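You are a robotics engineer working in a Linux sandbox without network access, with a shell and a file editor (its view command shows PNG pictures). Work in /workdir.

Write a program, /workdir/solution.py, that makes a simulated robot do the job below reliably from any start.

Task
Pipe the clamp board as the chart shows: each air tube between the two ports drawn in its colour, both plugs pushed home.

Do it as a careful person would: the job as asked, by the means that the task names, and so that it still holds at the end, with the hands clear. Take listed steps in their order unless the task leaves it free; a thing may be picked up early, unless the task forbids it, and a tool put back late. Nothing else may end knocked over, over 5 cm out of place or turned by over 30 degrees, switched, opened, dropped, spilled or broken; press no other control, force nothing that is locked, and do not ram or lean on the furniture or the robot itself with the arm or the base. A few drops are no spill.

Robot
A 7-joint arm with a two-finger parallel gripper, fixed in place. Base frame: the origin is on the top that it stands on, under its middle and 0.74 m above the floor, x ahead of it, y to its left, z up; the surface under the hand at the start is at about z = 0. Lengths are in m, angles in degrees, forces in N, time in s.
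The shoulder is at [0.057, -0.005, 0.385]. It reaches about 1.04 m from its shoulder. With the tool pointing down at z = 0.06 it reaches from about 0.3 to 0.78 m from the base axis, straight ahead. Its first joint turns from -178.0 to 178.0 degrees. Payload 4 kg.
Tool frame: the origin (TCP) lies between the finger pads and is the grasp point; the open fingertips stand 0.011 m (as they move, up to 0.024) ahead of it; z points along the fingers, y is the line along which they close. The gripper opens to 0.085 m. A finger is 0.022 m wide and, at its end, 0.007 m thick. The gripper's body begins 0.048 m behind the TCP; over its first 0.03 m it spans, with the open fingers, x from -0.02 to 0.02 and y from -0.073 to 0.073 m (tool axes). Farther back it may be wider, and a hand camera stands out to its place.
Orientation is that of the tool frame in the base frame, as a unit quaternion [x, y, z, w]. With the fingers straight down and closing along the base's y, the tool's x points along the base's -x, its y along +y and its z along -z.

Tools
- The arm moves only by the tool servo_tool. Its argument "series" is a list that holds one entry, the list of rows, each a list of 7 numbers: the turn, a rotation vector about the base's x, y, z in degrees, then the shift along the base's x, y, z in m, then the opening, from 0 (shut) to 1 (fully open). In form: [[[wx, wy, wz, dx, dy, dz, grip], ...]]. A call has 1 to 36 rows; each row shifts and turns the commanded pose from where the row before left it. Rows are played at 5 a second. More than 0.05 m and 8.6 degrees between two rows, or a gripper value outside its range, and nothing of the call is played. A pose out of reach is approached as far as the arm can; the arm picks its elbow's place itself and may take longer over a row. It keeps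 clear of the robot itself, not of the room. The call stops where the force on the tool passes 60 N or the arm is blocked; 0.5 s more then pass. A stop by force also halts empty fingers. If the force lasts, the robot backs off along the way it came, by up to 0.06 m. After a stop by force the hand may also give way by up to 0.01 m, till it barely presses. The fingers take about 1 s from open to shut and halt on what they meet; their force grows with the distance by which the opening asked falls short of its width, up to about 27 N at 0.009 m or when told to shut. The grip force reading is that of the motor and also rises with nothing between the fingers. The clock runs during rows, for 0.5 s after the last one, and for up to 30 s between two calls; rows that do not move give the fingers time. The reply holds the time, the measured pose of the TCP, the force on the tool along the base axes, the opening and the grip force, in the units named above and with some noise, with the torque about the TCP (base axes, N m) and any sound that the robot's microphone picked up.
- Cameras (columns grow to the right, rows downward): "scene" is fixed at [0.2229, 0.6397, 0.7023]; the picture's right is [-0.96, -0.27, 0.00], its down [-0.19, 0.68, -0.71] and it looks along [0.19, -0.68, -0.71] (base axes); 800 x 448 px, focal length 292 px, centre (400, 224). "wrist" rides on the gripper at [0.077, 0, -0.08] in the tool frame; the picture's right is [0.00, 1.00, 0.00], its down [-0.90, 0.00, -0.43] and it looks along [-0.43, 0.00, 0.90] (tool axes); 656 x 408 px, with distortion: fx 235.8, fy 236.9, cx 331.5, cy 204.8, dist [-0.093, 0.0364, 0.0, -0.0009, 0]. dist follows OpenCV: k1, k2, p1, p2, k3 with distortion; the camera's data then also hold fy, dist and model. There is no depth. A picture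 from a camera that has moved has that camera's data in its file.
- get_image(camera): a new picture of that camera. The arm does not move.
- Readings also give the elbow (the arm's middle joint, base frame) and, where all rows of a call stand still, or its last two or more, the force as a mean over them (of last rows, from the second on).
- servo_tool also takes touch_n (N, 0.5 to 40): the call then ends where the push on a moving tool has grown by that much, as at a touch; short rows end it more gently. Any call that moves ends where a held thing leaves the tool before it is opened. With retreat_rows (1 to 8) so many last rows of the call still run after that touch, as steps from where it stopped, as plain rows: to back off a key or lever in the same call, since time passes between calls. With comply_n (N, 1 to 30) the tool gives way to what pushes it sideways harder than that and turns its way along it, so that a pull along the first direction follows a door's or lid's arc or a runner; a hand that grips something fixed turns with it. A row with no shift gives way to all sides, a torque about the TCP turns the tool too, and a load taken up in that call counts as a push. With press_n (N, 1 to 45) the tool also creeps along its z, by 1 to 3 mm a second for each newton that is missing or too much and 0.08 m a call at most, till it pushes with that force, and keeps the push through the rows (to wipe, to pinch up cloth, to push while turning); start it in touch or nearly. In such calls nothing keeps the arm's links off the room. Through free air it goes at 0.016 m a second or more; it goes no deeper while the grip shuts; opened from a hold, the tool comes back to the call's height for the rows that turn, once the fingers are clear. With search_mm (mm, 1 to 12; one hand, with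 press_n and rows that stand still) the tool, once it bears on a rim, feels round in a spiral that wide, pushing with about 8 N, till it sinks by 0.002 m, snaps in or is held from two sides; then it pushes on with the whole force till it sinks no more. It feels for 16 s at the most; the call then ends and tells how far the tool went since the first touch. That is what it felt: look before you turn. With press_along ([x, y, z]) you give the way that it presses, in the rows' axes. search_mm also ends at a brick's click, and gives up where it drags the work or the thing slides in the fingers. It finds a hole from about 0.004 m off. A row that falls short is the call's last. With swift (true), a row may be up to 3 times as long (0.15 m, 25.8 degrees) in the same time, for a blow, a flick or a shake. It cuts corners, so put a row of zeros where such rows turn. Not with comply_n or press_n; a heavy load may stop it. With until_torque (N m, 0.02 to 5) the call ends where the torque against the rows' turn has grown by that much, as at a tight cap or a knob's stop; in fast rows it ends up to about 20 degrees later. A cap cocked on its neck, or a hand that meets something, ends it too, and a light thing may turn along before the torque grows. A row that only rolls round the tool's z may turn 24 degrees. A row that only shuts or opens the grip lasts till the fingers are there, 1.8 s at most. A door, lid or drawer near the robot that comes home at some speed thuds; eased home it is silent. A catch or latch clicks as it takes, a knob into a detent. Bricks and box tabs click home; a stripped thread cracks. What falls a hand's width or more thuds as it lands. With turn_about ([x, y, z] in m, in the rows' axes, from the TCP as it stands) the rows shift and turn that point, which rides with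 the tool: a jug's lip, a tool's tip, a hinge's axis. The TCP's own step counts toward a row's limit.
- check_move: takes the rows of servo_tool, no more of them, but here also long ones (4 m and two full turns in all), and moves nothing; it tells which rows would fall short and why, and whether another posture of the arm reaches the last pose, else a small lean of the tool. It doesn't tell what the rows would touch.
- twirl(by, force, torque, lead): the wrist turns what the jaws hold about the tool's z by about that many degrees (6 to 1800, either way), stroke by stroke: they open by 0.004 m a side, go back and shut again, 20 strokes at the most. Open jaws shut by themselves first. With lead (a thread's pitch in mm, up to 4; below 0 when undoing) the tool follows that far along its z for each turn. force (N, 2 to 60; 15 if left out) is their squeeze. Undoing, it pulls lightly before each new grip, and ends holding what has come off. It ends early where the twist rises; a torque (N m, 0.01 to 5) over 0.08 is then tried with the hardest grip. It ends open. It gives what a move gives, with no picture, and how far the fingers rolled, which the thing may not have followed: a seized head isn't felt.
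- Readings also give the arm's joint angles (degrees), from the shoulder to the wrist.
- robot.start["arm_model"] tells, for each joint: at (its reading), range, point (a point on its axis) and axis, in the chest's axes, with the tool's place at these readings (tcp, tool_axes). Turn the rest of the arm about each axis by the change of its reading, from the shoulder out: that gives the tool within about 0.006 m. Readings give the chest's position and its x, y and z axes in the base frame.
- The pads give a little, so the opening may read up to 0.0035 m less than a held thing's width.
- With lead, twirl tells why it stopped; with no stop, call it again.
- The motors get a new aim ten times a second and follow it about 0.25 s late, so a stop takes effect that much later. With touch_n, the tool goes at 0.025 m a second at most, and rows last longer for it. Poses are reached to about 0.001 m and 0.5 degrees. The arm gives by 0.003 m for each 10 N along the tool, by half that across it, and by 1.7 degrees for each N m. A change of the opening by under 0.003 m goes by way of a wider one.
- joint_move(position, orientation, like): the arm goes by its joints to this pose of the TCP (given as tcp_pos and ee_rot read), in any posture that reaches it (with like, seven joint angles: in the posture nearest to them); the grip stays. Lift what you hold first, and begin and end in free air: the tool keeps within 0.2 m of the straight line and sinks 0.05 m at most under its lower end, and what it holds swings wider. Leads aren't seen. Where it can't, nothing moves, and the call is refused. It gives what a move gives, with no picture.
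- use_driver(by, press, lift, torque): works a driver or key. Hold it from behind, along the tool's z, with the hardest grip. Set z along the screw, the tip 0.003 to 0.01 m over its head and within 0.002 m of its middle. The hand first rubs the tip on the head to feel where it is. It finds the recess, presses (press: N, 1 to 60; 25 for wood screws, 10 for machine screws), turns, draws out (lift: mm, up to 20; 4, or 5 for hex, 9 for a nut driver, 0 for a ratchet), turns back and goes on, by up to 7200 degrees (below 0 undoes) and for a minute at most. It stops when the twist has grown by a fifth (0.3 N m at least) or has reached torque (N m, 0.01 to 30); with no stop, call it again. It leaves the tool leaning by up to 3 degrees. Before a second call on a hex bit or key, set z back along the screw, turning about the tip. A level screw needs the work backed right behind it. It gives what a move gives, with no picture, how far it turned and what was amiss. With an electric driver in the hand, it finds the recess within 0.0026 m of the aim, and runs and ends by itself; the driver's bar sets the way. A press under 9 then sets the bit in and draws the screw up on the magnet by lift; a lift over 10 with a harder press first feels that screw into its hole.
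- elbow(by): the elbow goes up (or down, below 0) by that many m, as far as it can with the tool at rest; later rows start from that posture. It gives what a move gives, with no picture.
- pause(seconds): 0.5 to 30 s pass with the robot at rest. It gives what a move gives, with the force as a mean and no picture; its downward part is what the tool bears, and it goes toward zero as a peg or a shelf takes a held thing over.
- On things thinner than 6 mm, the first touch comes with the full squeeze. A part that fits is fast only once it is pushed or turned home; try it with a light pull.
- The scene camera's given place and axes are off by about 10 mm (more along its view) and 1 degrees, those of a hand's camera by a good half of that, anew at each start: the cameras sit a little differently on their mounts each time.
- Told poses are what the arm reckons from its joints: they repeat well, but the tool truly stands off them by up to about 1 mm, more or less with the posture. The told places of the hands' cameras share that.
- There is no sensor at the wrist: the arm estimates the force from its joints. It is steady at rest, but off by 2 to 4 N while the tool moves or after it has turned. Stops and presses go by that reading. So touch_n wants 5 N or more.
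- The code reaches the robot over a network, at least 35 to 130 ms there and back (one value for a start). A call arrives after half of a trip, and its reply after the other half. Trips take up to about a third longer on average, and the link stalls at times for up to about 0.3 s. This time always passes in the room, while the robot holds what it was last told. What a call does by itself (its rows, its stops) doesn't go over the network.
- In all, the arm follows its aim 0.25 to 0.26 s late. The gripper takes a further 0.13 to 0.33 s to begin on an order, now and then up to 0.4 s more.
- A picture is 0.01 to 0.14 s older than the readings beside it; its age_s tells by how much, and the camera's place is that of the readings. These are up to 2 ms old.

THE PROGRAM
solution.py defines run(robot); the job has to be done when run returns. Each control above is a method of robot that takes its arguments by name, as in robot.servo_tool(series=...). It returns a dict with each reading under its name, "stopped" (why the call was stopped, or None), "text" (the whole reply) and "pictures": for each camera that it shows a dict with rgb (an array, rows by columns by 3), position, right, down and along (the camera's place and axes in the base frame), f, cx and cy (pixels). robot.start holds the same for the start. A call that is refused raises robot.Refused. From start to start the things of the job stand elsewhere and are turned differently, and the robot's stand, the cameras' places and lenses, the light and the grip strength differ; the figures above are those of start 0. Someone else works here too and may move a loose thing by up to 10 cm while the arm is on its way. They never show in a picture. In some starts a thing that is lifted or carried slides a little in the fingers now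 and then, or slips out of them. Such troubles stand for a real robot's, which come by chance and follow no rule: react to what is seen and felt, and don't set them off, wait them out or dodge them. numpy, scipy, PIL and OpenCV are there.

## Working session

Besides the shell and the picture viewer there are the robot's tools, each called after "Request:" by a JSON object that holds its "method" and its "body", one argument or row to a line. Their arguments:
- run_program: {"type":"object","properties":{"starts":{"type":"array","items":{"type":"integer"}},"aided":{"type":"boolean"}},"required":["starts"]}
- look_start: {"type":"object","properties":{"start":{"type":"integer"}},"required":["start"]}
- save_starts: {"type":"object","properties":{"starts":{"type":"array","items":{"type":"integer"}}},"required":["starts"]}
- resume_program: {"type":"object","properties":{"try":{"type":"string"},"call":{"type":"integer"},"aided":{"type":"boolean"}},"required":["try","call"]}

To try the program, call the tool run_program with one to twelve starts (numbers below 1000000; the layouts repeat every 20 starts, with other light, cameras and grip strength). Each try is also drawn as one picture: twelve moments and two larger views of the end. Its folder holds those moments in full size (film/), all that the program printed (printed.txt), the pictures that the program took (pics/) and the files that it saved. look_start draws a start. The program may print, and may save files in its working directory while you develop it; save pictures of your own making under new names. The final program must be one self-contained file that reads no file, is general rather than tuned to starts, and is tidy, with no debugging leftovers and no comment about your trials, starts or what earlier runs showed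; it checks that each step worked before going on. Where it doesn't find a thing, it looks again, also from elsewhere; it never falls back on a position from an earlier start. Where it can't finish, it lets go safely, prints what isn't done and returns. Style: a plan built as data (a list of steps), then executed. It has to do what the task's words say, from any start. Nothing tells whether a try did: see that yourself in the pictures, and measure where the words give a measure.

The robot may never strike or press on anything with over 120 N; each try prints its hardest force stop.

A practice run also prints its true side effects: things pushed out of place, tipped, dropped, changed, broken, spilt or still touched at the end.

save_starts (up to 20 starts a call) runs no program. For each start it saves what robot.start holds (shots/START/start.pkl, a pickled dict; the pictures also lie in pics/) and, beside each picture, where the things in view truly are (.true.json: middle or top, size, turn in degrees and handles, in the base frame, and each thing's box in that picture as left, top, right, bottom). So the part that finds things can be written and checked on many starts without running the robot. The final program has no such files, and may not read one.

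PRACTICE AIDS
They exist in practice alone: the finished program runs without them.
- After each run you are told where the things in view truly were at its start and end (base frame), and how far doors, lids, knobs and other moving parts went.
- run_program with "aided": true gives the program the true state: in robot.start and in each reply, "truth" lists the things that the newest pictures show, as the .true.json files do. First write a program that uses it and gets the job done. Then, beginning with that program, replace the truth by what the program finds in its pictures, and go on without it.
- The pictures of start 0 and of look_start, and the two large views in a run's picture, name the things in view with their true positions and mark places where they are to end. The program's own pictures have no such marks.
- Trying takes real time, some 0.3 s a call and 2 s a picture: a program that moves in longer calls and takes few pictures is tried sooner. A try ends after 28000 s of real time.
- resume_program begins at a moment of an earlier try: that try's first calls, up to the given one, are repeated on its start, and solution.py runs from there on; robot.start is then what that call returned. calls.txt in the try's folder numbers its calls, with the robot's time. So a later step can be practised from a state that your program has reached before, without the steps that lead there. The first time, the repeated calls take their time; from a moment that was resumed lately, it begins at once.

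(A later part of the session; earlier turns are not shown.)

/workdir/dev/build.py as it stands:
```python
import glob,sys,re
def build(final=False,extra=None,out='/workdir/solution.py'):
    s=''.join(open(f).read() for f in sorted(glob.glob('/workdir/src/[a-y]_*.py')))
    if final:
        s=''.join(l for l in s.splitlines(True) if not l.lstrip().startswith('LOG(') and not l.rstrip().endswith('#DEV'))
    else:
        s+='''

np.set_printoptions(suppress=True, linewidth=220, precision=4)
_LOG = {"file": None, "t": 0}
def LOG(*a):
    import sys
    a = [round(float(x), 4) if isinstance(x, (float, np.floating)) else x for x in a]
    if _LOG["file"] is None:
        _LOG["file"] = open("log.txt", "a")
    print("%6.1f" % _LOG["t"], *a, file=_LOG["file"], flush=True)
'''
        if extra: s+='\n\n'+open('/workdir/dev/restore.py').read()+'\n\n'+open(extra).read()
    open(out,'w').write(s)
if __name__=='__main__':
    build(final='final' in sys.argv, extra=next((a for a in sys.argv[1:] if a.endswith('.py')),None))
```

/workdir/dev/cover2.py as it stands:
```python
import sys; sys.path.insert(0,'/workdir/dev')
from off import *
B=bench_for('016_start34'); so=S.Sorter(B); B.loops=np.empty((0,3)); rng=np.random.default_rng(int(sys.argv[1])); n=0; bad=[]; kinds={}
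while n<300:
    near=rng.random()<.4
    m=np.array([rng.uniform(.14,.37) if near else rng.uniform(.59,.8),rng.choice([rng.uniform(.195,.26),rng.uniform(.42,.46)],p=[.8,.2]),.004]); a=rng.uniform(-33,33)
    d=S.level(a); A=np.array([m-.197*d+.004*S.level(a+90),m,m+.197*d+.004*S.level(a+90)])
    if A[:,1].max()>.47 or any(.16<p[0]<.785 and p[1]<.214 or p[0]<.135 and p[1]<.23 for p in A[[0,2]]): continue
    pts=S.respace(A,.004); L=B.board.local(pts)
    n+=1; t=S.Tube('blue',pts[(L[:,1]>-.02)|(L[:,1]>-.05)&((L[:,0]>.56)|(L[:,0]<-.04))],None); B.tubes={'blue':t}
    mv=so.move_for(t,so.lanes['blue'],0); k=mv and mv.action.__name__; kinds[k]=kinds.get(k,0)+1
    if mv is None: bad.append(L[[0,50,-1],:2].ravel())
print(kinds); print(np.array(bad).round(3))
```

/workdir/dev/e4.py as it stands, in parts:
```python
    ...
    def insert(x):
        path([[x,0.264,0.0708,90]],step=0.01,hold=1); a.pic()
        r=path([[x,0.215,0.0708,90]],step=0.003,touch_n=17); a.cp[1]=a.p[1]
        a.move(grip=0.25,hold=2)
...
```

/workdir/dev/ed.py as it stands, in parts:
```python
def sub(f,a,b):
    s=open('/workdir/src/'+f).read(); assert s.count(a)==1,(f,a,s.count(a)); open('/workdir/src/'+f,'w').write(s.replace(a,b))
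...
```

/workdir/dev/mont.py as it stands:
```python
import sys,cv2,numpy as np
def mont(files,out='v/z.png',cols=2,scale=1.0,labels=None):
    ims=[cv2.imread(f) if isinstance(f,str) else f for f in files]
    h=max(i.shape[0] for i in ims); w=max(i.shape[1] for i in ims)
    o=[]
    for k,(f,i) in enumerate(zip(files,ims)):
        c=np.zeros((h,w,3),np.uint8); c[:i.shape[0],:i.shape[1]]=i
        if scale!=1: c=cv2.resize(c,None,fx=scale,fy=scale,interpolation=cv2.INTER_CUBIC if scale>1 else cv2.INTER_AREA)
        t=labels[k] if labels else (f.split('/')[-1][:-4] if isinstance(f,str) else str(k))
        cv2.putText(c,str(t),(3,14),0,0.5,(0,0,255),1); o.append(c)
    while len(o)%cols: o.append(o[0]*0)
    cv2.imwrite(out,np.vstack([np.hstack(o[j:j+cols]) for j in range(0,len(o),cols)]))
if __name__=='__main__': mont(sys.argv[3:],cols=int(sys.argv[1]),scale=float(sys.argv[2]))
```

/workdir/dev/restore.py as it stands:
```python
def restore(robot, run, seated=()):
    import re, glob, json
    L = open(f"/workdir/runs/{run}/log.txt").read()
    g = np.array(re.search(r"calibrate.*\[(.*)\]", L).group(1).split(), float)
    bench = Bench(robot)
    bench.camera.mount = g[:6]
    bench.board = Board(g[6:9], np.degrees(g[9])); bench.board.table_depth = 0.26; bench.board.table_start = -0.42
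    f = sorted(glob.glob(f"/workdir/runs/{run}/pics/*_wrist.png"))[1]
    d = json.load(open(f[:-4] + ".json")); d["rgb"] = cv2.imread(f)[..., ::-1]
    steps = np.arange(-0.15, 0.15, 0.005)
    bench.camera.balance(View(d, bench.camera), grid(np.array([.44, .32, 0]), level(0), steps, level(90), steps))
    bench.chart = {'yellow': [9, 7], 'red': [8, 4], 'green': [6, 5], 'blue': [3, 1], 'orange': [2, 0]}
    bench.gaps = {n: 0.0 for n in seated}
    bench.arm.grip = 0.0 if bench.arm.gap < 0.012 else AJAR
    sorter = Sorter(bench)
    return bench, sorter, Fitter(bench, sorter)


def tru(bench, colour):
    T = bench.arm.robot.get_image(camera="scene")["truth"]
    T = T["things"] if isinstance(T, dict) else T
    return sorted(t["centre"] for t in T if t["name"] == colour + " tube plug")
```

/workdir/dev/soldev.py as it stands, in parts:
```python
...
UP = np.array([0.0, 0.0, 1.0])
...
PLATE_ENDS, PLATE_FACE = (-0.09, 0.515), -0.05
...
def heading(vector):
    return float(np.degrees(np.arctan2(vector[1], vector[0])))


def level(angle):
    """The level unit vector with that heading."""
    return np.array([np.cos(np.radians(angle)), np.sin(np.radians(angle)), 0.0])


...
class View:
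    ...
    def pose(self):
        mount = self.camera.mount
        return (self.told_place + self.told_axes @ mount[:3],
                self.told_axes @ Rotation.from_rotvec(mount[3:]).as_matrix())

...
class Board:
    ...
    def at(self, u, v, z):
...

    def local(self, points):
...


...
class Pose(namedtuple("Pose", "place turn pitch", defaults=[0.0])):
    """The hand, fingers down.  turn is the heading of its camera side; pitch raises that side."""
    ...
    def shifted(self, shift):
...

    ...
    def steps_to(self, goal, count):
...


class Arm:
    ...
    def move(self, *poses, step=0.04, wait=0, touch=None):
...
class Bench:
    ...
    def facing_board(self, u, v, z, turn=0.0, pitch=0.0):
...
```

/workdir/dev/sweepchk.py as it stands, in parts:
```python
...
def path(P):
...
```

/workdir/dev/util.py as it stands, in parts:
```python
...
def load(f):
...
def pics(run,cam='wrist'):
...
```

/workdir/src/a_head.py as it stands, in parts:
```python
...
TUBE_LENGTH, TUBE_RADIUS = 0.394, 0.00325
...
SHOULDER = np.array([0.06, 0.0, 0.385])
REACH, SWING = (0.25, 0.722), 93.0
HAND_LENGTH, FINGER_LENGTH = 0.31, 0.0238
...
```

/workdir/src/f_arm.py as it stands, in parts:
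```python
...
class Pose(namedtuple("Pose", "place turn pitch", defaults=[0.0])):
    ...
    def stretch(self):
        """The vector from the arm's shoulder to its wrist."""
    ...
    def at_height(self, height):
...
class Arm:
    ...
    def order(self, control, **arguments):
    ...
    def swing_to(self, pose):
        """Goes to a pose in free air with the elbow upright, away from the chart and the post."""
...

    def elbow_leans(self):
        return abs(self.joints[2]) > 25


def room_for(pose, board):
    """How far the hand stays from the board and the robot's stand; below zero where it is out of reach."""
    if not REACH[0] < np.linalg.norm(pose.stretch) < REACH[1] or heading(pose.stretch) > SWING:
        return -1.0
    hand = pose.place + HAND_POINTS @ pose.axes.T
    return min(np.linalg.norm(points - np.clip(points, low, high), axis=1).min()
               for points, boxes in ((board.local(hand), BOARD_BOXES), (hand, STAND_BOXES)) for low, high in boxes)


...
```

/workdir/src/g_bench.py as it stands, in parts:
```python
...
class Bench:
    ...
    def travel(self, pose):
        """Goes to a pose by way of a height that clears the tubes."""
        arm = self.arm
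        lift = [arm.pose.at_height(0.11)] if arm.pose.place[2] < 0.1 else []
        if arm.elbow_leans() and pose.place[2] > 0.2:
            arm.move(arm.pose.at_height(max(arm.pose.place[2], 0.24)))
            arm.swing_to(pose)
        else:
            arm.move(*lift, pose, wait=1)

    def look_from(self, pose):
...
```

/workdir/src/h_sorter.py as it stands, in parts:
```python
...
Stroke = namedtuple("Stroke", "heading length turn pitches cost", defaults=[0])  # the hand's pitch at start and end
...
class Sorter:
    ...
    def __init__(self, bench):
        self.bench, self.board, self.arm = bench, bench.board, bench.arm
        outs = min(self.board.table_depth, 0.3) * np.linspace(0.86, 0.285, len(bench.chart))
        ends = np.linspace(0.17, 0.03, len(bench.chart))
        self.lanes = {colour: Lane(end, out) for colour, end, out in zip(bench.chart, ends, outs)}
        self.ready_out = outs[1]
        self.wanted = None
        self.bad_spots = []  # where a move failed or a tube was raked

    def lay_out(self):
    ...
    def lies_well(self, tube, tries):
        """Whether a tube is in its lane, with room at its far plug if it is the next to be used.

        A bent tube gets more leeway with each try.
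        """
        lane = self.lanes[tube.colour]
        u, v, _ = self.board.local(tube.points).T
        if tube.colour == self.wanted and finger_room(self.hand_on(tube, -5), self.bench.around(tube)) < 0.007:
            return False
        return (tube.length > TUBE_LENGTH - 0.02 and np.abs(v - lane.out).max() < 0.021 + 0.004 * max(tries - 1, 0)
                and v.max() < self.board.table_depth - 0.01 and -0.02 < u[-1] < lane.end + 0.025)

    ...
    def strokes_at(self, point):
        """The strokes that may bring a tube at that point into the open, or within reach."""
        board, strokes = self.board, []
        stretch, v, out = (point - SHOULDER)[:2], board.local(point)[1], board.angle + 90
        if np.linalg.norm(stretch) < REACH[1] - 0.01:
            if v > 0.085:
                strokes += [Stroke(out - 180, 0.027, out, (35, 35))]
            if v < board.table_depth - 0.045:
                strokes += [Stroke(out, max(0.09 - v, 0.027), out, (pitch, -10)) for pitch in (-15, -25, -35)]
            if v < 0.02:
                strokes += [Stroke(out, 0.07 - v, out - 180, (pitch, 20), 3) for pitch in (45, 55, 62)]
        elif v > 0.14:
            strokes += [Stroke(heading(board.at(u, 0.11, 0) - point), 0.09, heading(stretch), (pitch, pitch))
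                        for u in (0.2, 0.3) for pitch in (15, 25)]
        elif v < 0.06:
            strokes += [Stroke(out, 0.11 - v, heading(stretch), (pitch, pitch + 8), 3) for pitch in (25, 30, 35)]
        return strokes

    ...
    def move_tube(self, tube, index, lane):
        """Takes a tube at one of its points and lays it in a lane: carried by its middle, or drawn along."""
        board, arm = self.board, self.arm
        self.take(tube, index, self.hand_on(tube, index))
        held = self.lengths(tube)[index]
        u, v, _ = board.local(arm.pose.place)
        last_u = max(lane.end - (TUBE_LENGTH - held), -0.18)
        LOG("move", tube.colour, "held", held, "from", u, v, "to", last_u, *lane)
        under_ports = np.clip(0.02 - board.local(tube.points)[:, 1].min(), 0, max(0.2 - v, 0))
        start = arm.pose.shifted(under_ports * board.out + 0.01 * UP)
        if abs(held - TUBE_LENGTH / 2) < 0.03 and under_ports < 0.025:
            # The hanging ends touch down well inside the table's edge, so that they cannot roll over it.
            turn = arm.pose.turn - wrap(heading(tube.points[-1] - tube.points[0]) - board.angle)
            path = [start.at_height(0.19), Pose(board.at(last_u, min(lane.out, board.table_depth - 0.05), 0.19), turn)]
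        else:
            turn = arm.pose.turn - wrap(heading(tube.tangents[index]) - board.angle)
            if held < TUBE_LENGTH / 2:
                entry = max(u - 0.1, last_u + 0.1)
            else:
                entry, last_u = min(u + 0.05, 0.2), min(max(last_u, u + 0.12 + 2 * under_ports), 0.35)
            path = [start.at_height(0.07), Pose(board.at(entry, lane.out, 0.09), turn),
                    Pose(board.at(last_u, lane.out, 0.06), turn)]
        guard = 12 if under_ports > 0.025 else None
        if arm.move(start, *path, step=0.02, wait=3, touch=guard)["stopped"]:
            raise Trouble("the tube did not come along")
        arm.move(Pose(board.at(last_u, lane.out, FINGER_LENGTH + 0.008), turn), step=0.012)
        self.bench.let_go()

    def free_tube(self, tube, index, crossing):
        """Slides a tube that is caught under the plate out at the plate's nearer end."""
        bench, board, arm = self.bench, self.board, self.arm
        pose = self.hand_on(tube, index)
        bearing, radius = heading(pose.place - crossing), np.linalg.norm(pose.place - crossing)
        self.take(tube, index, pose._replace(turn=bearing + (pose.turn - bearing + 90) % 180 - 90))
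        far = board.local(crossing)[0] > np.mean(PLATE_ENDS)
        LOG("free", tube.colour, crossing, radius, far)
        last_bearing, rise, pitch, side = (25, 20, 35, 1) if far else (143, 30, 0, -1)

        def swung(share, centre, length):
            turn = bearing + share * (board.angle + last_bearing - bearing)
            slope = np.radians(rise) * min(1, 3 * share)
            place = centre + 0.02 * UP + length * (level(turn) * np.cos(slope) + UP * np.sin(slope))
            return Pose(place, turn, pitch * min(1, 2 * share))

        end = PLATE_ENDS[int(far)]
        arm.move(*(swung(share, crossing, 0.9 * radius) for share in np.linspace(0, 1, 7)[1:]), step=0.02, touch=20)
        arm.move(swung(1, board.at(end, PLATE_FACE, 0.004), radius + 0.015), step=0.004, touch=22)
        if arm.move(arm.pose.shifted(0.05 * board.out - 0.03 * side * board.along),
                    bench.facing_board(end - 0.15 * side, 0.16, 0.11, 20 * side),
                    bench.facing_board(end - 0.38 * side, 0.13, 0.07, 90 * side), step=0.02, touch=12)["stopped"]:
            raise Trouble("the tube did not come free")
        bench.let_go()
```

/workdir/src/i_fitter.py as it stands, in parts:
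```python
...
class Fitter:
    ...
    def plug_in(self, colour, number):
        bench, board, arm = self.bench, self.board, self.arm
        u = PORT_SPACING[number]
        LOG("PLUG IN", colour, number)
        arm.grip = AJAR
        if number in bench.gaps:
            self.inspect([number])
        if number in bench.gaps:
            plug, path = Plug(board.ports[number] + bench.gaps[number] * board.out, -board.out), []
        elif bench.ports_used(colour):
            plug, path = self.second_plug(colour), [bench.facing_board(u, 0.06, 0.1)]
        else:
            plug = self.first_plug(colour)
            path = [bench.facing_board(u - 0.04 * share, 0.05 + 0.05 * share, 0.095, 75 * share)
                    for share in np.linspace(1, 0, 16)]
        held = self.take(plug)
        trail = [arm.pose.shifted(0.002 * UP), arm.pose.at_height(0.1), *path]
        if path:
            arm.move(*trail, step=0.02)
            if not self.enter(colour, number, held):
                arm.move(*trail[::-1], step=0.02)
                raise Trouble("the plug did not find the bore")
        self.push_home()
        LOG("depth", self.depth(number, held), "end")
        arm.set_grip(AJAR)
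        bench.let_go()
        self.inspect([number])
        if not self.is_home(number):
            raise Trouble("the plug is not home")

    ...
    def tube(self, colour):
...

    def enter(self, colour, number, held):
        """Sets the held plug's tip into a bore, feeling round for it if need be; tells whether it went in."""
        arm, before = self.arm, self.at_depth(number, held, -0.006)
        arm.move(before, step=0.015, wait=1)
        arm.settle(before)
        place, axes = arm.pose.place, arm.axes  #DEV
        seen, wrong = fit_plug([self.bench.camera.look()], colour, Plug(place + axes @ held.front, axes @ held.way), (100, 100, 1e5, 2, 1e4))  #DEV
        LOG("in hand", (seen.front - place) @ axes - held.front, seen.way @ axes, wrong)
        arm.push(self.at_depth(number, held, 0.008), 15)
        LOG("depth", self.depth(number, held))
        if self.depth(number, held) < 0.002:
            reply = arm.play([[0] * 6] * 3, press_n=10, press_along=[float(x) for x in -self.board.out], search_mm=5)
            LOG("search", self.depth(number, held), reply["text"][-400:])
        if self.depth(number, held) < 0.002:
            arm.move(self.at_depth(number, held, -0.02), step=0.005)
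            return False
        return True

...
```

View /workdir/v/z.png

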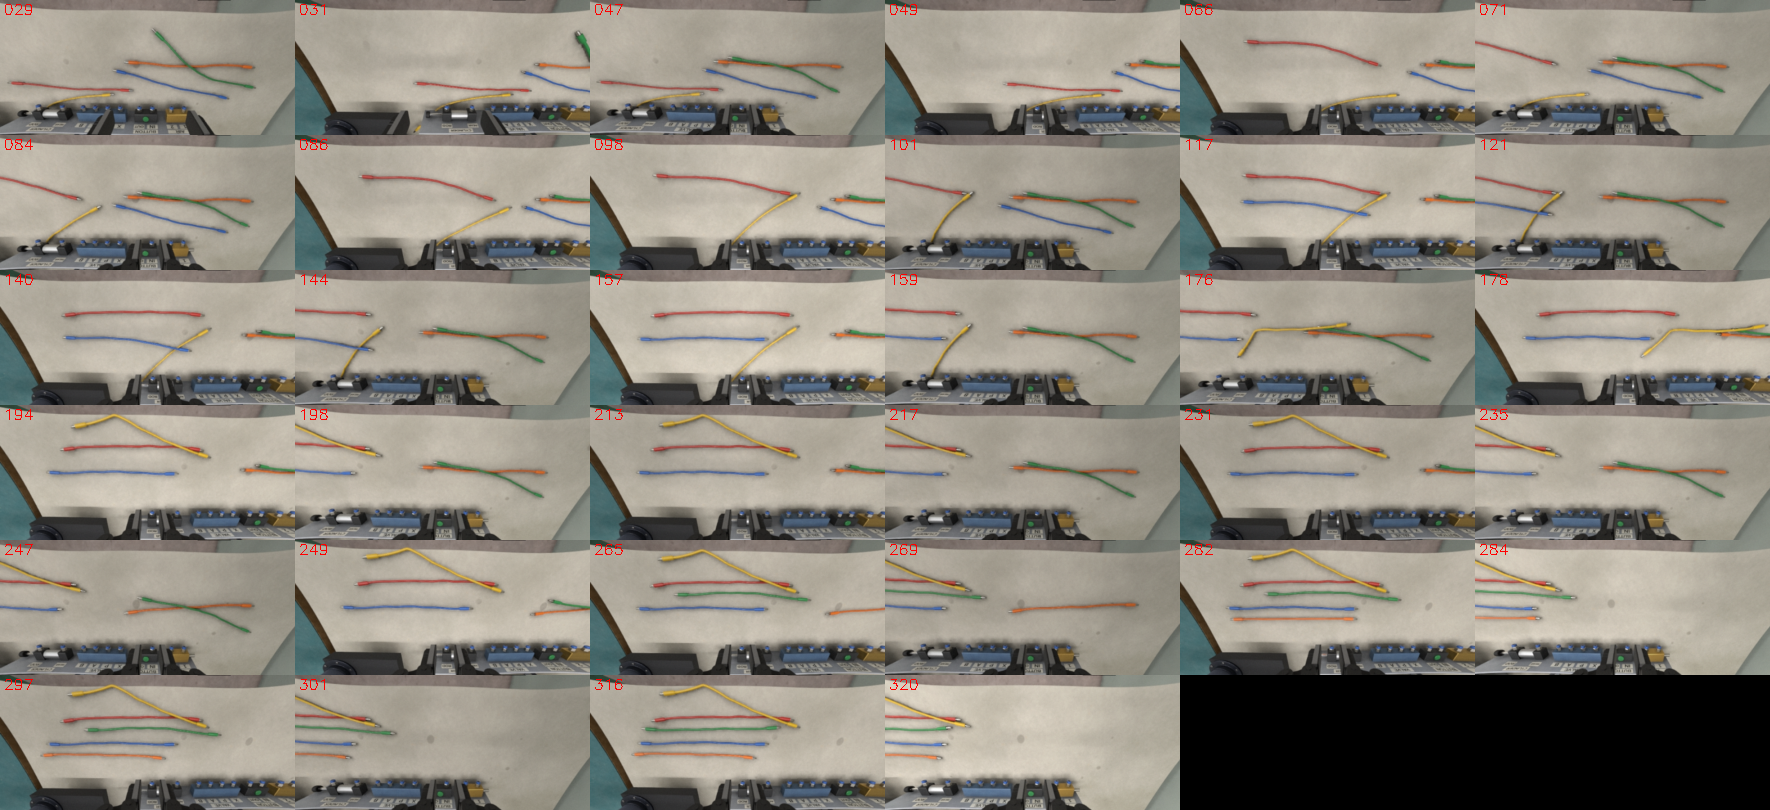

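```bash
cd /workdir; awk '$1>228 && $1<284' runs/030_start97/log.txt | cut -c1-200; awk '$0 ~ /22[0-9]\.|23[0-9]\./' runs/030_start97/calls.txt | cut -c1-120 | head -20; ls dev; cat dev/x13.py 2>/dev/null | head -40; python3 -c "
import json
for t in json.load(open('/workdir/shots/17/pics/000_scene.true.json'))['things']:
    if 'yellow' in t['name']: print(t)
for t in json.load(open('/workdir/shots/15/pics/000_scene.true.json'))['things']:
    if 'blue' in t['name']: print(t)"
```

```text
 228.3       at [0.6187 0.33   0.2402] 90.3 -0.2 F [-0.5, -0.4, -2.3] gap 0.0224    elbow [0.3619, 0.1659, 0.627] J [30, 55, -2, 49, 2, 76, 59]
 228.3    option green len 0.396 [0.3393 0.1352 0.5362 0.1037 0.7183 0.0319] cost 0.7046 (4, 'rake') []
 228.3    option orange len 0.4 [0.2955 0.1262 0.4942 0.1184 0.6931 0.1185] cost 9.8529 (0, 'move_tube') []
 228.3    option yellow len 0.244 [-0.0172 -0.0204  0.0671  0.0699  0.1627  0.1415] cost 1.5562 (0, 'free_tube') []
 231.4       at [0.3232 0.2968 0.11  ] 42.5 0.1 F [1.4, -0.7, -2.5] gap 0.0224    elbow [0.224, 0.2149, 0.707] J [54, 40, 8, 117, -12, 24, 6]
 233.3       at [0.3237 0.2966 0.0362] 42.6 0.0 F [-0.3, -0.3, -3.4] gap 0.0224    elbow [0.269, 0.2499, 0.652] J [51, 51, 4, 116, -14, 14, 7]
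 234.4       at [0.3237 0.2972 0.0252] 42.6 0.1 F [0.4, -0.2, 1.1] gap 0.0224   {'touch_n': 12} elbow [0.2738, 0.254, 0.6421] J [51, 52, 4, 116, -14, 12, 7]
 236.2       at [0.3236 0.2971 0.025 ] 42.6 0.1 F [0.1, -0.3, 1.0] gap 0.0052    elbow [0.2739, 0.2549, 0.642] J [51, 52, 4, 116, -14, 12, 7]
 236.2 free yellow [0.2174 0.1795 0.0049] 0.1593 False
 246.6       at [0.1173 0.254  0.0971] 143.2 0.1 F [5.1, 0.2, 2.0] gap 0.0052   {'touch_n': 20} elbow [0.126, 0.2439, 0.7208] J [76, 37, -1, 142, 23, 2, 44]
 251.0       at [0.0497 0.2694 0.1122] 143.0 -0.0 F [-1.4, -1.1, -1.8] gap 0.0052   {'touch_n': 22} elbow [0.0678, 0.235, 0.7341] J [89, 34, -3, 140, 16, 7, 35]
 274.1       at [0.5489 0.3611 0.0724] 0.5 -0.2 F [-5.2, -0.5, -0.7] gap 0.0052   {'touch_n': 12} elbow [0.321, 0.268, 0.5769] J [47, 62, 21, 70, -24, 52, -20]
 274.8       at [0.5487 0.3604 0.0716] 0.3 -0.2 F [0.5, 0.6, 0.5] gap 0.0052   {'touch_n': 15} elbow [0.3221, 0.268, 0.5771] J [47, 63, 21, 70, -24, 52, -20]
 276.8       at [0.5485 0.3607 0.0401] 0.5 -0.2 F [0.4, 1.4, 2.3] gap 0.0052   {'touch_n': 10} elbow [0.3299, 0.2731, 0.557] J [46, 66, 20, 69, -25, 50, -20]
 278.3       at [0.5486 0.3603 0.0401] 0.5 -0.2 F [-0.1, 1.7, 1.3] gap 0.0224    elbow [0.3311, 0.2731, 0.5571] J [46, 66, 20, 69, -25, 50, -20]
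 280.0       at [0.5485 0.3602 0.1206] 0.5 -0.2 F [0.8, 2.7, 0.2] gap 0.0224    elbow [0.308, 0.26, 0.6039] J [47, 58, 23, 70, -23, 57, -21]
 283.4       at [0.6191 0.3303 0.2414] 90.0 0.2 F [0.5, 2.0, -1.6] gap 0.0224    elbow [0.3549, 0.1771, 0.6269] J [32, 55, 4, 49, -4, 76, 61]
126 220.5 s servo_tool
127 222.1 s servo_tool
128 225.4 s servo_tool
129 225.4 s get_image
130 228.3 s servo_tool
131 228.4 s get_image
132 231.4 s servo_tool
133 231.5 s get_image
134 233.3 s servo_tool
135 234.4 s servo_tool
136 236.2 s servo_tool
719 1220.4 s servo_tool
720 1220.5 s get_image
721 1222.3 s servo_tool
722 1223.2 s servo_tool
723 1224.2 s servo_tool
724 1225.5 s servo_tool
725 1227.2 s servo_tool
726 1233.7 s servo_tool
727 1237.0 s servo_tool
base0.py
base1.py
build.py
cal0.pkl
cal7.pkl
cover.py
cover2.py
e1.py
e2.py
e3.py
e4.py
e5.py
ed.py
elb.py
flop.py
map.py
mont.py
off.py
p1.py
p2.py
p3.py
p4.py
rep.py
restore.py
soldev.py
sweepchk.py
t1.py
t2.py
t3.py
t4.py
t5.py
util.py
x1.py
x2.py
x20.py
x3.py
x4.py
x5.py
x6.py
x7.py
{'name': 'yellow air tube', 'centre': [0.301, 0.205, 0.007], 'corners': [[0.164, 0.123, 0.024], [0.164, 0.123, 0.024], [0.459, 0.245, 0.005], [0.459, 0.245, 0.005]], 'top_z': 0.024, 'box': [275, 281, 406, 305]}
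{'name': 'yellow tube plug', 'centre': [0.479, 0.247, 0.005], 'size': [0.01, 0.01, 0.044], 'yaw': 96.0, 'tilt': 89, 'foot_top_z': [-0.002, 0.012], 'box': [259, 290, 276, 296]}
{'name': 'yellow tube plug', 'centre': [0.15, 0.109, 0.026], 'size': [0.01, 0.01, 0.044], 'yaw': -43.0, 'tilt': 95, 'foot_top_z': [0.017, 0.034], 'box': [405, 274, 421, 284]}
{'name': 'blue air tube', 'centre': [0.719, 0.204, 0.004], 'corners': [[0.572, 0.28, 0.005], [0.852, 0.104, 0.005], [0.852, 0.104, 0.005], [0.572, 0.28, 0.005]], 'top_z': 0.005, 'box': [296, 119, 332, 200]}
{'name': 'blue tube plug', 'centre': [0.866, 0.09, 0.005], 'size': [0.01, 0.01, 0.044], 'yaw': -134.0, 'tilt': 90, 'foot_top_z': [0.0, 0.01]}
{'name': 'blue tube plug', 'centre': [0.553, 0.285, 0.005], 'size': [0.01, 0.01, 0.044], 'yaw': 72.0, 'tilt': 90, 'foot_top_z': [0.0, 0.01], 'box': [331, 198, 342, 210]}
```

```bash
cd /workdir; cat > dev/x21.py <<'E'
def run(robot):
    bench, sorter, fitter = restore(robot, "030_start97"); board, arm = bench.board, bench.arm
    crossing = np.array([0.2174, 0.1795, 0.0049]); pose = arm.pose
    bearing, radius = heading(pose.place - crossing), np.linalg.norm(pose.place - crossing)
    last_bearing, rise, pitch, side = (143, 30, 0, -1)
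    def swung(share, centre, length):
        turn = bearing + share * (board.angle + last_bearing - bearing)
        slope = np.radians(rise) * min(1, 3 * share)
        place = centre + 0.02 * UP + length * (level(turn) * np.cos(slope) + UP * np.sin(slope))
        return Pose(place, turn, pitch * min(1, 2 * share))
    def go(p, **k):
        r = arm.move(p, **k); f = robot.pause(seconds=0.5)["wrist_force"]; robot.get_image(camera="wrist"); print(arm.pose.place, round(arm.pose.turn), f, tru(bench, "yellow"), r["stopped"])
    end = PLATE_ENDS[0]
    for share in np.linspace(0, 1, 7)[1:]:
        go(swung(share, crossing, 0.9 * radius), step=0.02, touch=20)
    for p in arm.pose.steps_to(swung(1, board.at(end, PLATE_FACE, 0.004), radius + 0.015), 4):
        go(p, step=0.004, touch=22)
    for p in (arm.pose.shifted(0.05 * board.out - 0.03 * side * board.along), bench.facing_board(end - 0.15 * side, 0.16, 0.11, 20 * side)):
        go(p, step=0.02, touch=12)
E
python3 dev/build.py dev/x21.py
```

```text
(no output)
```

Request:
{"method": "resume_program", "body": {
  "try": "030_start97",
  "call": 136,
  "aided": true
}}

```text
start 97: the program ran to its end; ended at 283 s after 48 calls; force stops 0; side effects: clamp yellow tube is still touched; picture: runs/032_start97/film.png
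truly, at the start (base frame, m): green air tube middle [0.796, 0.334, 0.006]; green tube plug middle [0.973, 0.283, 0.005], turned 68.0 degrees; green tube plug middle [0.641, 0.432, 0.005], turned 137.0 degrees; red air tube middle [0.357, 0.271, 0.004]; red tube plug middle [0.544, 0.264, 0.005], turned -89.0 degrees; red tube plug middle [0.171, 0.286, 0.005], turned 80.0 degrees; orange air tube middle [0.752, 0.351, 0.004]; orange tube plug middle [0.938, 0.351, 0.005], turned -92.0 degrees; orange tube plug middle [0.565, 0.356, 0.005], turned 75.0 degrees; yellow air tube middle [0.301, 0.205, 0.007]; yellow tube plug middle [0.479, 0.247, 0.005], turned 96.0 degrees; yellow tube plug middle [0.15, 0.109, 0.026], turned -43.0 degrees; blue air tube middle [0.707, 0.28, 0.004]; blue tube plug middle [0.89, 0.24, 0.005], turned -99.0 degrees; blue tube plug middle [0.526, 0.327, 0.005], turned 73.0 degrees
truly, at the end (base frame, m): green air tube middle [0.789, 0.329, 0.006]; green tube plug middle [0.965, 0.267, 0.005], turned 71.0 degrees; green tube plug middle [0.607, 0.366, 0.005], turned -97.0 degrees; red air tube middle [0.198, 0.413, 0.004]; red tube plug middle [0.386, 0.411, 0.005], turned -95.0 degrees; red tube plug middle [0.011, 0.407, 0.005], turned 96.0 degrees; orange air tube middle [0.752, 0.351, 0.004]; orange tube plug middle [0.938, 0.351, 0.005], turned -92.0 degrees; orange tube plug middle [0.565, 0.356, 0.005], turned -28.0 degrees; yellow air tube middle [0.293, 0.332, 0.056]; yellow tube plug middle [0.359, 0.491, 0.062], turned -158.0 degrees; yellow tube plug middle [0.193, 0.198, 0.006], turned -63.0 degrees; blue air tube middle [0.132, 0.339, 0.004]; blue tube plug middle [0.319, 0.337, 0.005], turned 92.0 degrees; blue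 tube plug middle [-0.056, 0.339, 0.005], turned -93.0 degrees
[0.2785 0.3042 0.0624] 64 [2.5, 2.2, -1.5] [[0.34, 0.394, 0.012]] None
[0.2397 0.3013 0.096 ] 80 [-0.6, 0.2, 1.9] [[0.262, 0.408, 0.047]] None
[0.2046 0.3036 0.0967] 96 [1.7, 1.8, 1.6] [[0.162, 0.099, 0.029], [0.197, 0.413, 0.048]] None
[0.1726 0.295  0.0962] 111 [-0.9, 0.2, -1.2] [[0.136, 0.398, 0.047], [0.162, 0.099, 0.029]] None
[0.1413 0.2784 0.0968] 127 [2.0, 2.6, 1.3] [[0.078, 0.368, 0.048], [0.176, 0.091, 0.029]] None
[0.1182 0.2545 0.098 ] 143 [-1.1, -2.2, -0.6] [[0.033, 0.322, 0.048], [0.196, 0.084, 0.029]] None
[0.1021 0.2566 0.1001] 143 [5.4, -2.5, -4.0] [[0.017, 0.325, 0.05], [0.228, 0.077, 0.006]] None
[0.0848 0.2608 0.1042] 143 [5.8, -3.2, -3.5] [[0.0, 0.329, 0.055], [0.219, 0.079, 0.006]] None
[0.0662 0.2657 0.1081] 143 [7.3, -5.0, -3.4] [[-0.019, 0.333, 0.059], [0.198, 0.08, 0.009]] None
[0.0446 0.2747 0.1143] 143 [0.1, -0.5, -1.5] [[-0.041, 0.342, 0.066], [0.137, 0.079, 0.006]] None
[0.075  0.3244 0.1141] 143 [-2.9, -0.1, 2.0] [[-0.011, 0.392, 0.066]] None
[0.3199 0.3893 0.1115] 70 [0.5, 0.2, -2.6] [[0.193, 0.198, 0.006], [0.359, 0.491, 0.062]] None
```

```bash
cd /workdir; python3 -c "
import sys; sys.path.insert(0,'dev')
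from util import *
P=pics('032_start97','scene')[-12:]; W=pics('032_start97')[-12:]
mont([p['rgb'][200:400,250:550,::-1] for p in P]+[cv2.resize(p['rgb'][:,:,::-1],(300,200)) for p in W],cols=6,scale=1)"
```

```text
(no output)
```

View /workdir/v/z.png

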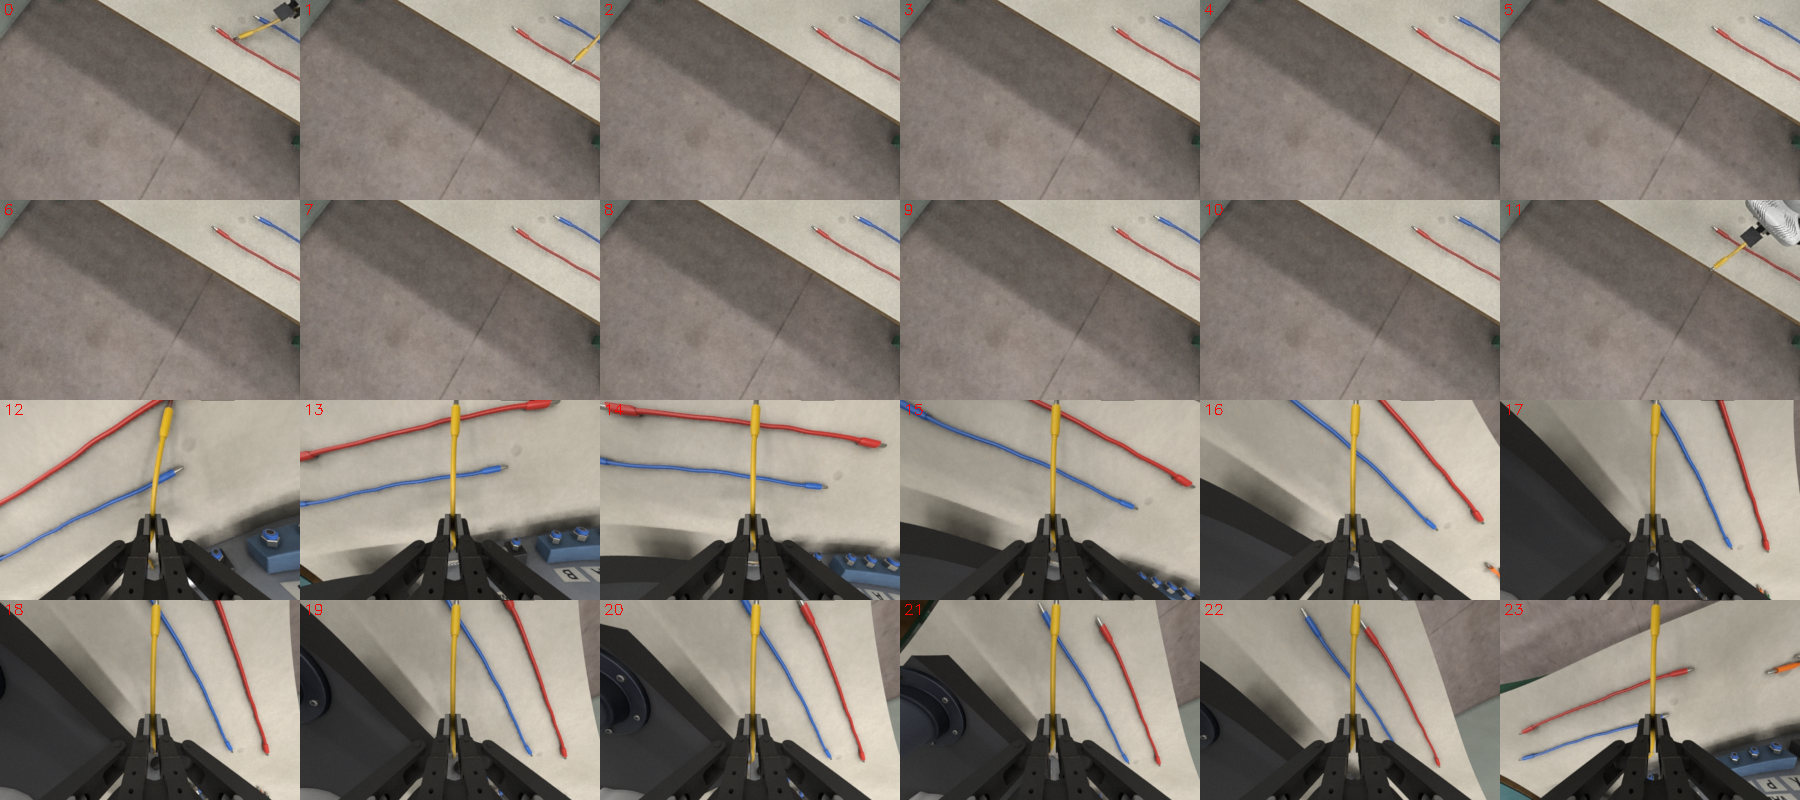

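```bash
cd /workdir; cat dev/ed.py; grep -l "Keeping the arm" runs/*/printed.txt; python3 - <<'E'
import sys; sys.path.insert(0,'dev')
from ed import *
import inspect
sub('src/f_arm.py','''    def elbow_leans(self):
        return abs(self.joints[2]) > 25
''','''    def raise_elbow(self):
        """Brings the elbow upright again; turning the hand makes it lean."""
        lean = np.inf
        while 12 < abs(self.joints[2]) < lean - 3:
            lean = abs(self.joints[2])
            self.order(self.robot.elbow, by=0.2)
''')
sub('src/f_arm.py','''    if not REACH[0] < np.linalg.norm(pose.stretch) < REACH[1] or heading(pose.stretch) > SWING:
        return -1.0
''','''    stretch = pose.stretch
    if np.linalg.norm(stretch[:2]) < REACH[0] or np.linalg.norm(stretch) > REACH[1] or heading(stretch) > SWING:
        return -1.0
''')
sub('src/a_head.py','(0.25, 0.722)','(0.275, 0.722)')
sub('src/g_bench.py','''        """Goes to a pose by way of a height that clears the tubes."""
        arm = self.arm
        lift = [arm.pose.at_height(0.11)] if arm.pose.place[2] < 0.1 else []
        if arm.elbow_leans() and pose.place[2] > 0.2:
            arm.move(arm.pose.at_height(max(arm.pose.place[2], 0.24)))
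            arm.swing_to(pose)
        else:
            arm.move(*lift, pose, wait=1)
''','''        """Goes to a pose at a height that clears the tubes; halfway there the hand is turned and the elbow raised."""
        arm = self.arm
        start = arm.pose.at_height(max(arm.pose.place[2], 0.11))
        arm.move(start, start.steps_to(pose, 2)[0]._replace(turn=pose.turn))
        arm.raise_elbow()
        arm.move(pose, wait=1)
''')
sub('src/h_sorter.py','''        self.bad_spots = []  # where a move failed or a tube was raked
''','''        self.kinked = set()  # the colours that were drawn from under the plate
        self.bad_spots = []  # where a move failed or a tube was raked
''')
sub('src/h_sorter.py','''        A bent tube gets more leeway with each try.
''','''        A bent tube gets more leeway with each try, and a kinked one need only meet its lane.
''')
sub('src/h_sorter.py','''        return (tube.length > TUBE_LENGTH - 0.02 and np.abs(v - lane.out).max() < 0.021 + 0.004 * max(tries - 1, 0)
''','''        off = (min if tube.colour in self.kinked else max)(np.abs(v - lane.out))
        return (tube.length > TUBE_LENGTH - 0.02 and off < 0.021 + 0.004 * max(tries - 1, 0)
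''')
sub('src/h_sorter.py','''            strokes += [Stroke(heading(board.at(u, 0.11, 0) - point), 0.09, heading(stretch), (pitch, pitch))
                        for u in (0.2, 0.3) for pitch in (15, 25)]
''','''            strokes += [Stroke(heading(board.at(u, 0.11, 0) - point), length, heading(stretch), (pitch, pitch), cost)
                        for u in (0.2, 0.3) for pitch in (15, 25) for length, cost in ((0.09, 0), (0.045, 0.5))]
''')
sub('src/h_sorter.py','''        under_ports = np.clip(0.02 - board.local(tube.points)[:, 1].min(), 0, max(0.2 - v, 0))
''','''        outs = board.local(tube.points)[:, 1]
        if tube.colour in self.kinked:
            lane = lane._replace(out=min(lane.out, board.table_depth - 0.02 - min(outs.max() - v, 0.07)))
        under_ports = np.clip(0.02 - outs.min(), 0, max(0.2 - v, 0))
''')
sub('src/h_sorter.py','''        LOG("free", tube.colour, crossing, radius, far)
        last_bearing, rise, pitch, side = (25, 20, 35, 1) if far''','''        LOG("free", tube.colour, crossing, radius, far)
        self.kinked.add(tube.colour)
        last_bearing, rise, pitch, side = (25, 20, 45, 1) if far''')
sub('src/i_fitter.py','self.enter(colour, number, held)','self.enter(number, held)')
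sub('src/i_fitter.py','def enter(self, colour, number, held)','def enter(self, number, held)')
s=open('src/i_fitter.py').read(); s=''.join(l for l in s.splitlines(True) if not l.rstrip().endswith('#DEV') and 'LOG("in hand"' not in l); open('src/i_fitter.py','w').write(s)
E
python3 dev/off.py 030_start97:0 030_start37:0 2>&1 | cut -c1-200; python3 dev/cover2.py 1 | cut -c1-150 | tail -15; python3 dev/build.py
```

```text
def sub(f,a,b):
    s=open('/workdir/src/'+f).read(); assert s.count(a)==1,(f,a,s.count(a)); open('/workdir/src/'+f,'w').write(s.replace(a,b))
def between(f,a,b,new):
    s=open('/workdir/src/'+f).read(); i=s.index(a); j=s.index(b,i) if b else len(s); open('/workdir/src/'+f,'w').write(s[:i]+new+s[j:])
   0.0    option green len 0.396 [0.3763 0.2072 0.5356 0.0889 0.7267 0.0498] cost -0.2977 (-1, 'rake') []
   0.0    option orange len 0.4 [0.2959 0.1262 0.4948 0.1175 0.6935 0.1177] cost 9.8518 (0, 'move_tube') []
   0.0    option yellow len 0.228 [ 0.0051 -0.019   0.1192  0.006   0.2315  0.0164] cost -0.4472 (4, 'rake') []
   0.0    option blue len 0.396 [0.2574 0.1    0.4501 0.0443 0.6429 0.0058] cost -0.223 (0, 'move_tube') []
   0.0    option red len 0.396 [-0.0984  0.0565  0.1011  0.0364  0.2975  0.0315] cost -0.3725 (0, 'move_tube') []
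030_start97 ('green', 'rake') 0.8
   rake green [-1, (array([0.4434, 0.1714, 0.0263]), 32, 15), (array([0.3467, 0.1475, 0.0268]), 32, 15)]
   rake yellow [4, (array([0.1993, 0.0094, 0.0263]), 90, -35), (array([0.1993, 0.0773, 0.0263]), 90, -10)]
   0.0    option orange len 0.396 [0.2959 0.1263 0.4961 0.1185 0.6922 0.1184] cost 9.8518 (0, 'move_tube') []
   0.0    option yellow len 0.232 [ 0.0036 -0.0191  0.1164  0.0068  0.2316  0.0175] cost -0.4472 (4, 'rake') []
   0.0    option blue len 0.4 [0.2562 0.1002 0.4476 0.0455 0.6426 0.0058] cost -0.223 (0, 'move_tube') []
   0.0    option red len 0.396 [-0.0985  0.0573  0.1011  0.0373  0.2976  0.033 ] cost -0.3725 (0, 'move_tube') []
   0.0    option green len 0.396 [0.3754 0.2076 0.5352 0.0892 0.7267 0.0503] cost -0.2977 (-1, 'rake') []
030_start37 ('green', 'rake') 0.8
   rake yellow [4, (array([0.1918, 0.0092, 0.0263]), 90, -35), (array([0.1918, 0.0773, 0.0263]), 90, -10)]
   rake green [-1, (array([0.4458, 0.1689, 0.0263]), 32, 15), (array([0.3487, 0.1462, 0.0268]), 32, 15)]
{None: 9, 'rake': 213, 'move_tube': 78}
[[ 0.334 -0.004  0.532 -0.026  0.727 -0.039]
 [ 0.33  -0.007  0.527 -0.035  0.721 -0.055]
 [ 0.344  0.016  0.538 -0.026  0.73  -0.059]
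 [ 0.296 -0.007  0.495 -0.024  0.69  -0.032]
 [ 0.232 -0.008  0.43  -0.033  0.624 -0.05 ]
 [ 0.237 -0.016  0.436 -0.024  0.631 -0.024]
 [ 0.246 -0.015  0.445 -0.033  0.639 -0.043]
 [ 0.313 -0.015  0.512 -0.03   0.707 -0.037]
 [ 0.316 -0.009  0.514 -0.033  0.708 -0.048]]Traceback (most recent call last):
  File "<stdin>", line 4, in <module>
  File "/workdir/dev/ed.py", line 2, in sub
    s=open('/workdir/src/'+f).read(); assert s.count(a)==1,(f,a,s.count(a)); open('/workdir/src/'+f,'w').write(s.replace(a,b))
      ~~~~^^^^^^^^^^^^^^^^^^^
FileNotFoundError: [Errno 2] No such file or directory: '/workdir/src/src/f_arm.py'
```

```bash
cd /workdir; python3 - <<'E'
import sys; sys.path.insert(0,'dev')
from ed import *
sub('f_arm.py','''    def elbow_leans(self):
        return abs(self.joints[2]) > 25
''','''    def raise_elbow(self):
        """Brings the elbow upright again; turning the hand makes it lean."""
        lean = np.inf
        while 12 < abs(self.joints[2]) < lean - 3:
            lean = abs(self.joints[2])
            self.order(self.robot.elbow, by=0.2)
''')
sub('f_arm.py','''    if not REACH[0] < np.linalg.norm(pose.stretch) < REACH[1] or heading(pose.stretch) > SWING:
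        return -1.0
''','''    stretch = pose.stretch
    if np.linalg.norm(stretch[:2]) < REACH[0] or np.linalg.norm(stretch) > REACH[1] or heading(stretch) > SWING:
        return -1.0
''')
sub('a_head.py','(0.25, 0.722)','(0.275, 0.722)')
sub('g_bench.py','''        """Goes to a pose by way of a height that clears the tubes."""
        arm = self.arm
        lift = [arm.pose.at_height(0.11)] if arm.pose.place[2] < 0.1 else []
        if arm.elbow_leans() and pose.place[2] > 0.2:
            arm.move(arm.pose.at_height(max(arm.pose.place[2], 0.24)))
            arm.swing_to(pose)
        else:
            arm.move(*lift, pose, wait=1)
''','''        """Goes to a pose at a height that clears the tubes; halfway there the hand is turned and the elbow raised."""
        arm = self.arm
        start = arm.pose.at_height(max(arm.pose.place[2], 0.11))
        arm.move(start, start.steps_to(pose, 2)[0]._replace(turn=pose.turn))
        arm.raise_elbow()
        arm.move(pose, wait=1)
''')
sub('h_sorter.py','''        self.bad_spots = []  # where a move failed or a tube was raked
''','''        self.kinked = set()  # the colours that were drawn from under the plate
        self.bad_spots = []  # where a move failed or a tube was raked
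''')
sub('h_sorter.py','''        A bent tube gets more leeway with each try.
''','''        A bent tube gets more leeway with each try, and a kinked one need only meet its lane.
''')
sub('h_sorter.py','''        return (tube.length > TUBE_LENGTH - 0.02 and np.abs(v - lane.out).max() < 0.021 + 0.004 * max(tries - 1, 0)
''','''        off = (min if tube.colour in self.kinked else max)(np.abs(v - lane.out))
        return (tube.length > TUBE_LENGTH - 0.02 and off < 0.021 + 0.004 * max(tries - 1, 0)
''')
sub('h_sorter.py','''point), 0.09, heading(stretch), (pitch, pitch))''','''point), 0.055, heading(stretch), (pitch, pitch))''')
sub('h_sorter.py','''        under_ports = np.clip(0.02 - board.local(tube.points)[:, 1].min(), 0, max(0.2 - v, 0))
''','''        outs = board.local(tube.points)[:, 1]
        if tube.colour in self.kinked:
            lane = lane._replace(out=min(lane.out, board.table_depth - 0.02 - min(outs.max() - v, 0.07)))
        under_ports = np.clip(0.02 - outs.min(), 0, max(0.2 - v, 0))
''')
sub('h_sorter.py','''        LOG("free", tube.colour, crossing, radius, far)
        last_bearing, rise, pitch, side = (25, 20, 35, 1) if far''','''        LOG("free", tube.colour, crossing, radius, far)
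        self.kinked.add(tube.colour)
        last_bearing, rise, pitch, side = (25, 20, 45, 1) if far''')
sub('i_fitter.py','self.enter(colour, number, held)','self.enter(number, held)')
sub('i_fitter.py','def enter(self, colour, number, held)','def enter(self, number, held)')
s=open('src/i_fitter.py').read(); s=''.join(l for l in s.splitlines(True) if not l.rstrip().endswith('#DEV') and 'LOG("in hand"' not in l); open('src/i_fitter.py','w').write(s)
E
python3 dev/off.py 030_start97:0 2>&1 | cut -c1-200 | tail -3; python3 dev/cover2.py 1 | cut -c1-150 | head -1; python3 dev/build.py
```

```text
030_start97 ('green', 'rake') 0.8
   rake green [-1, (array([0.4651, 0.1475, 0.0263]), 30, 15), (array([0.4032, 0.1392, 0.0268]), 30, 15)]
   rake yellow [4, (array([0.1993, 0.0094, 0.0263]), 90, -35), (array([0.1993, 0.0773, 0.0263]), 90, -10)]
{None: 9, 'rake': 213, 'move_tube': 78}
```

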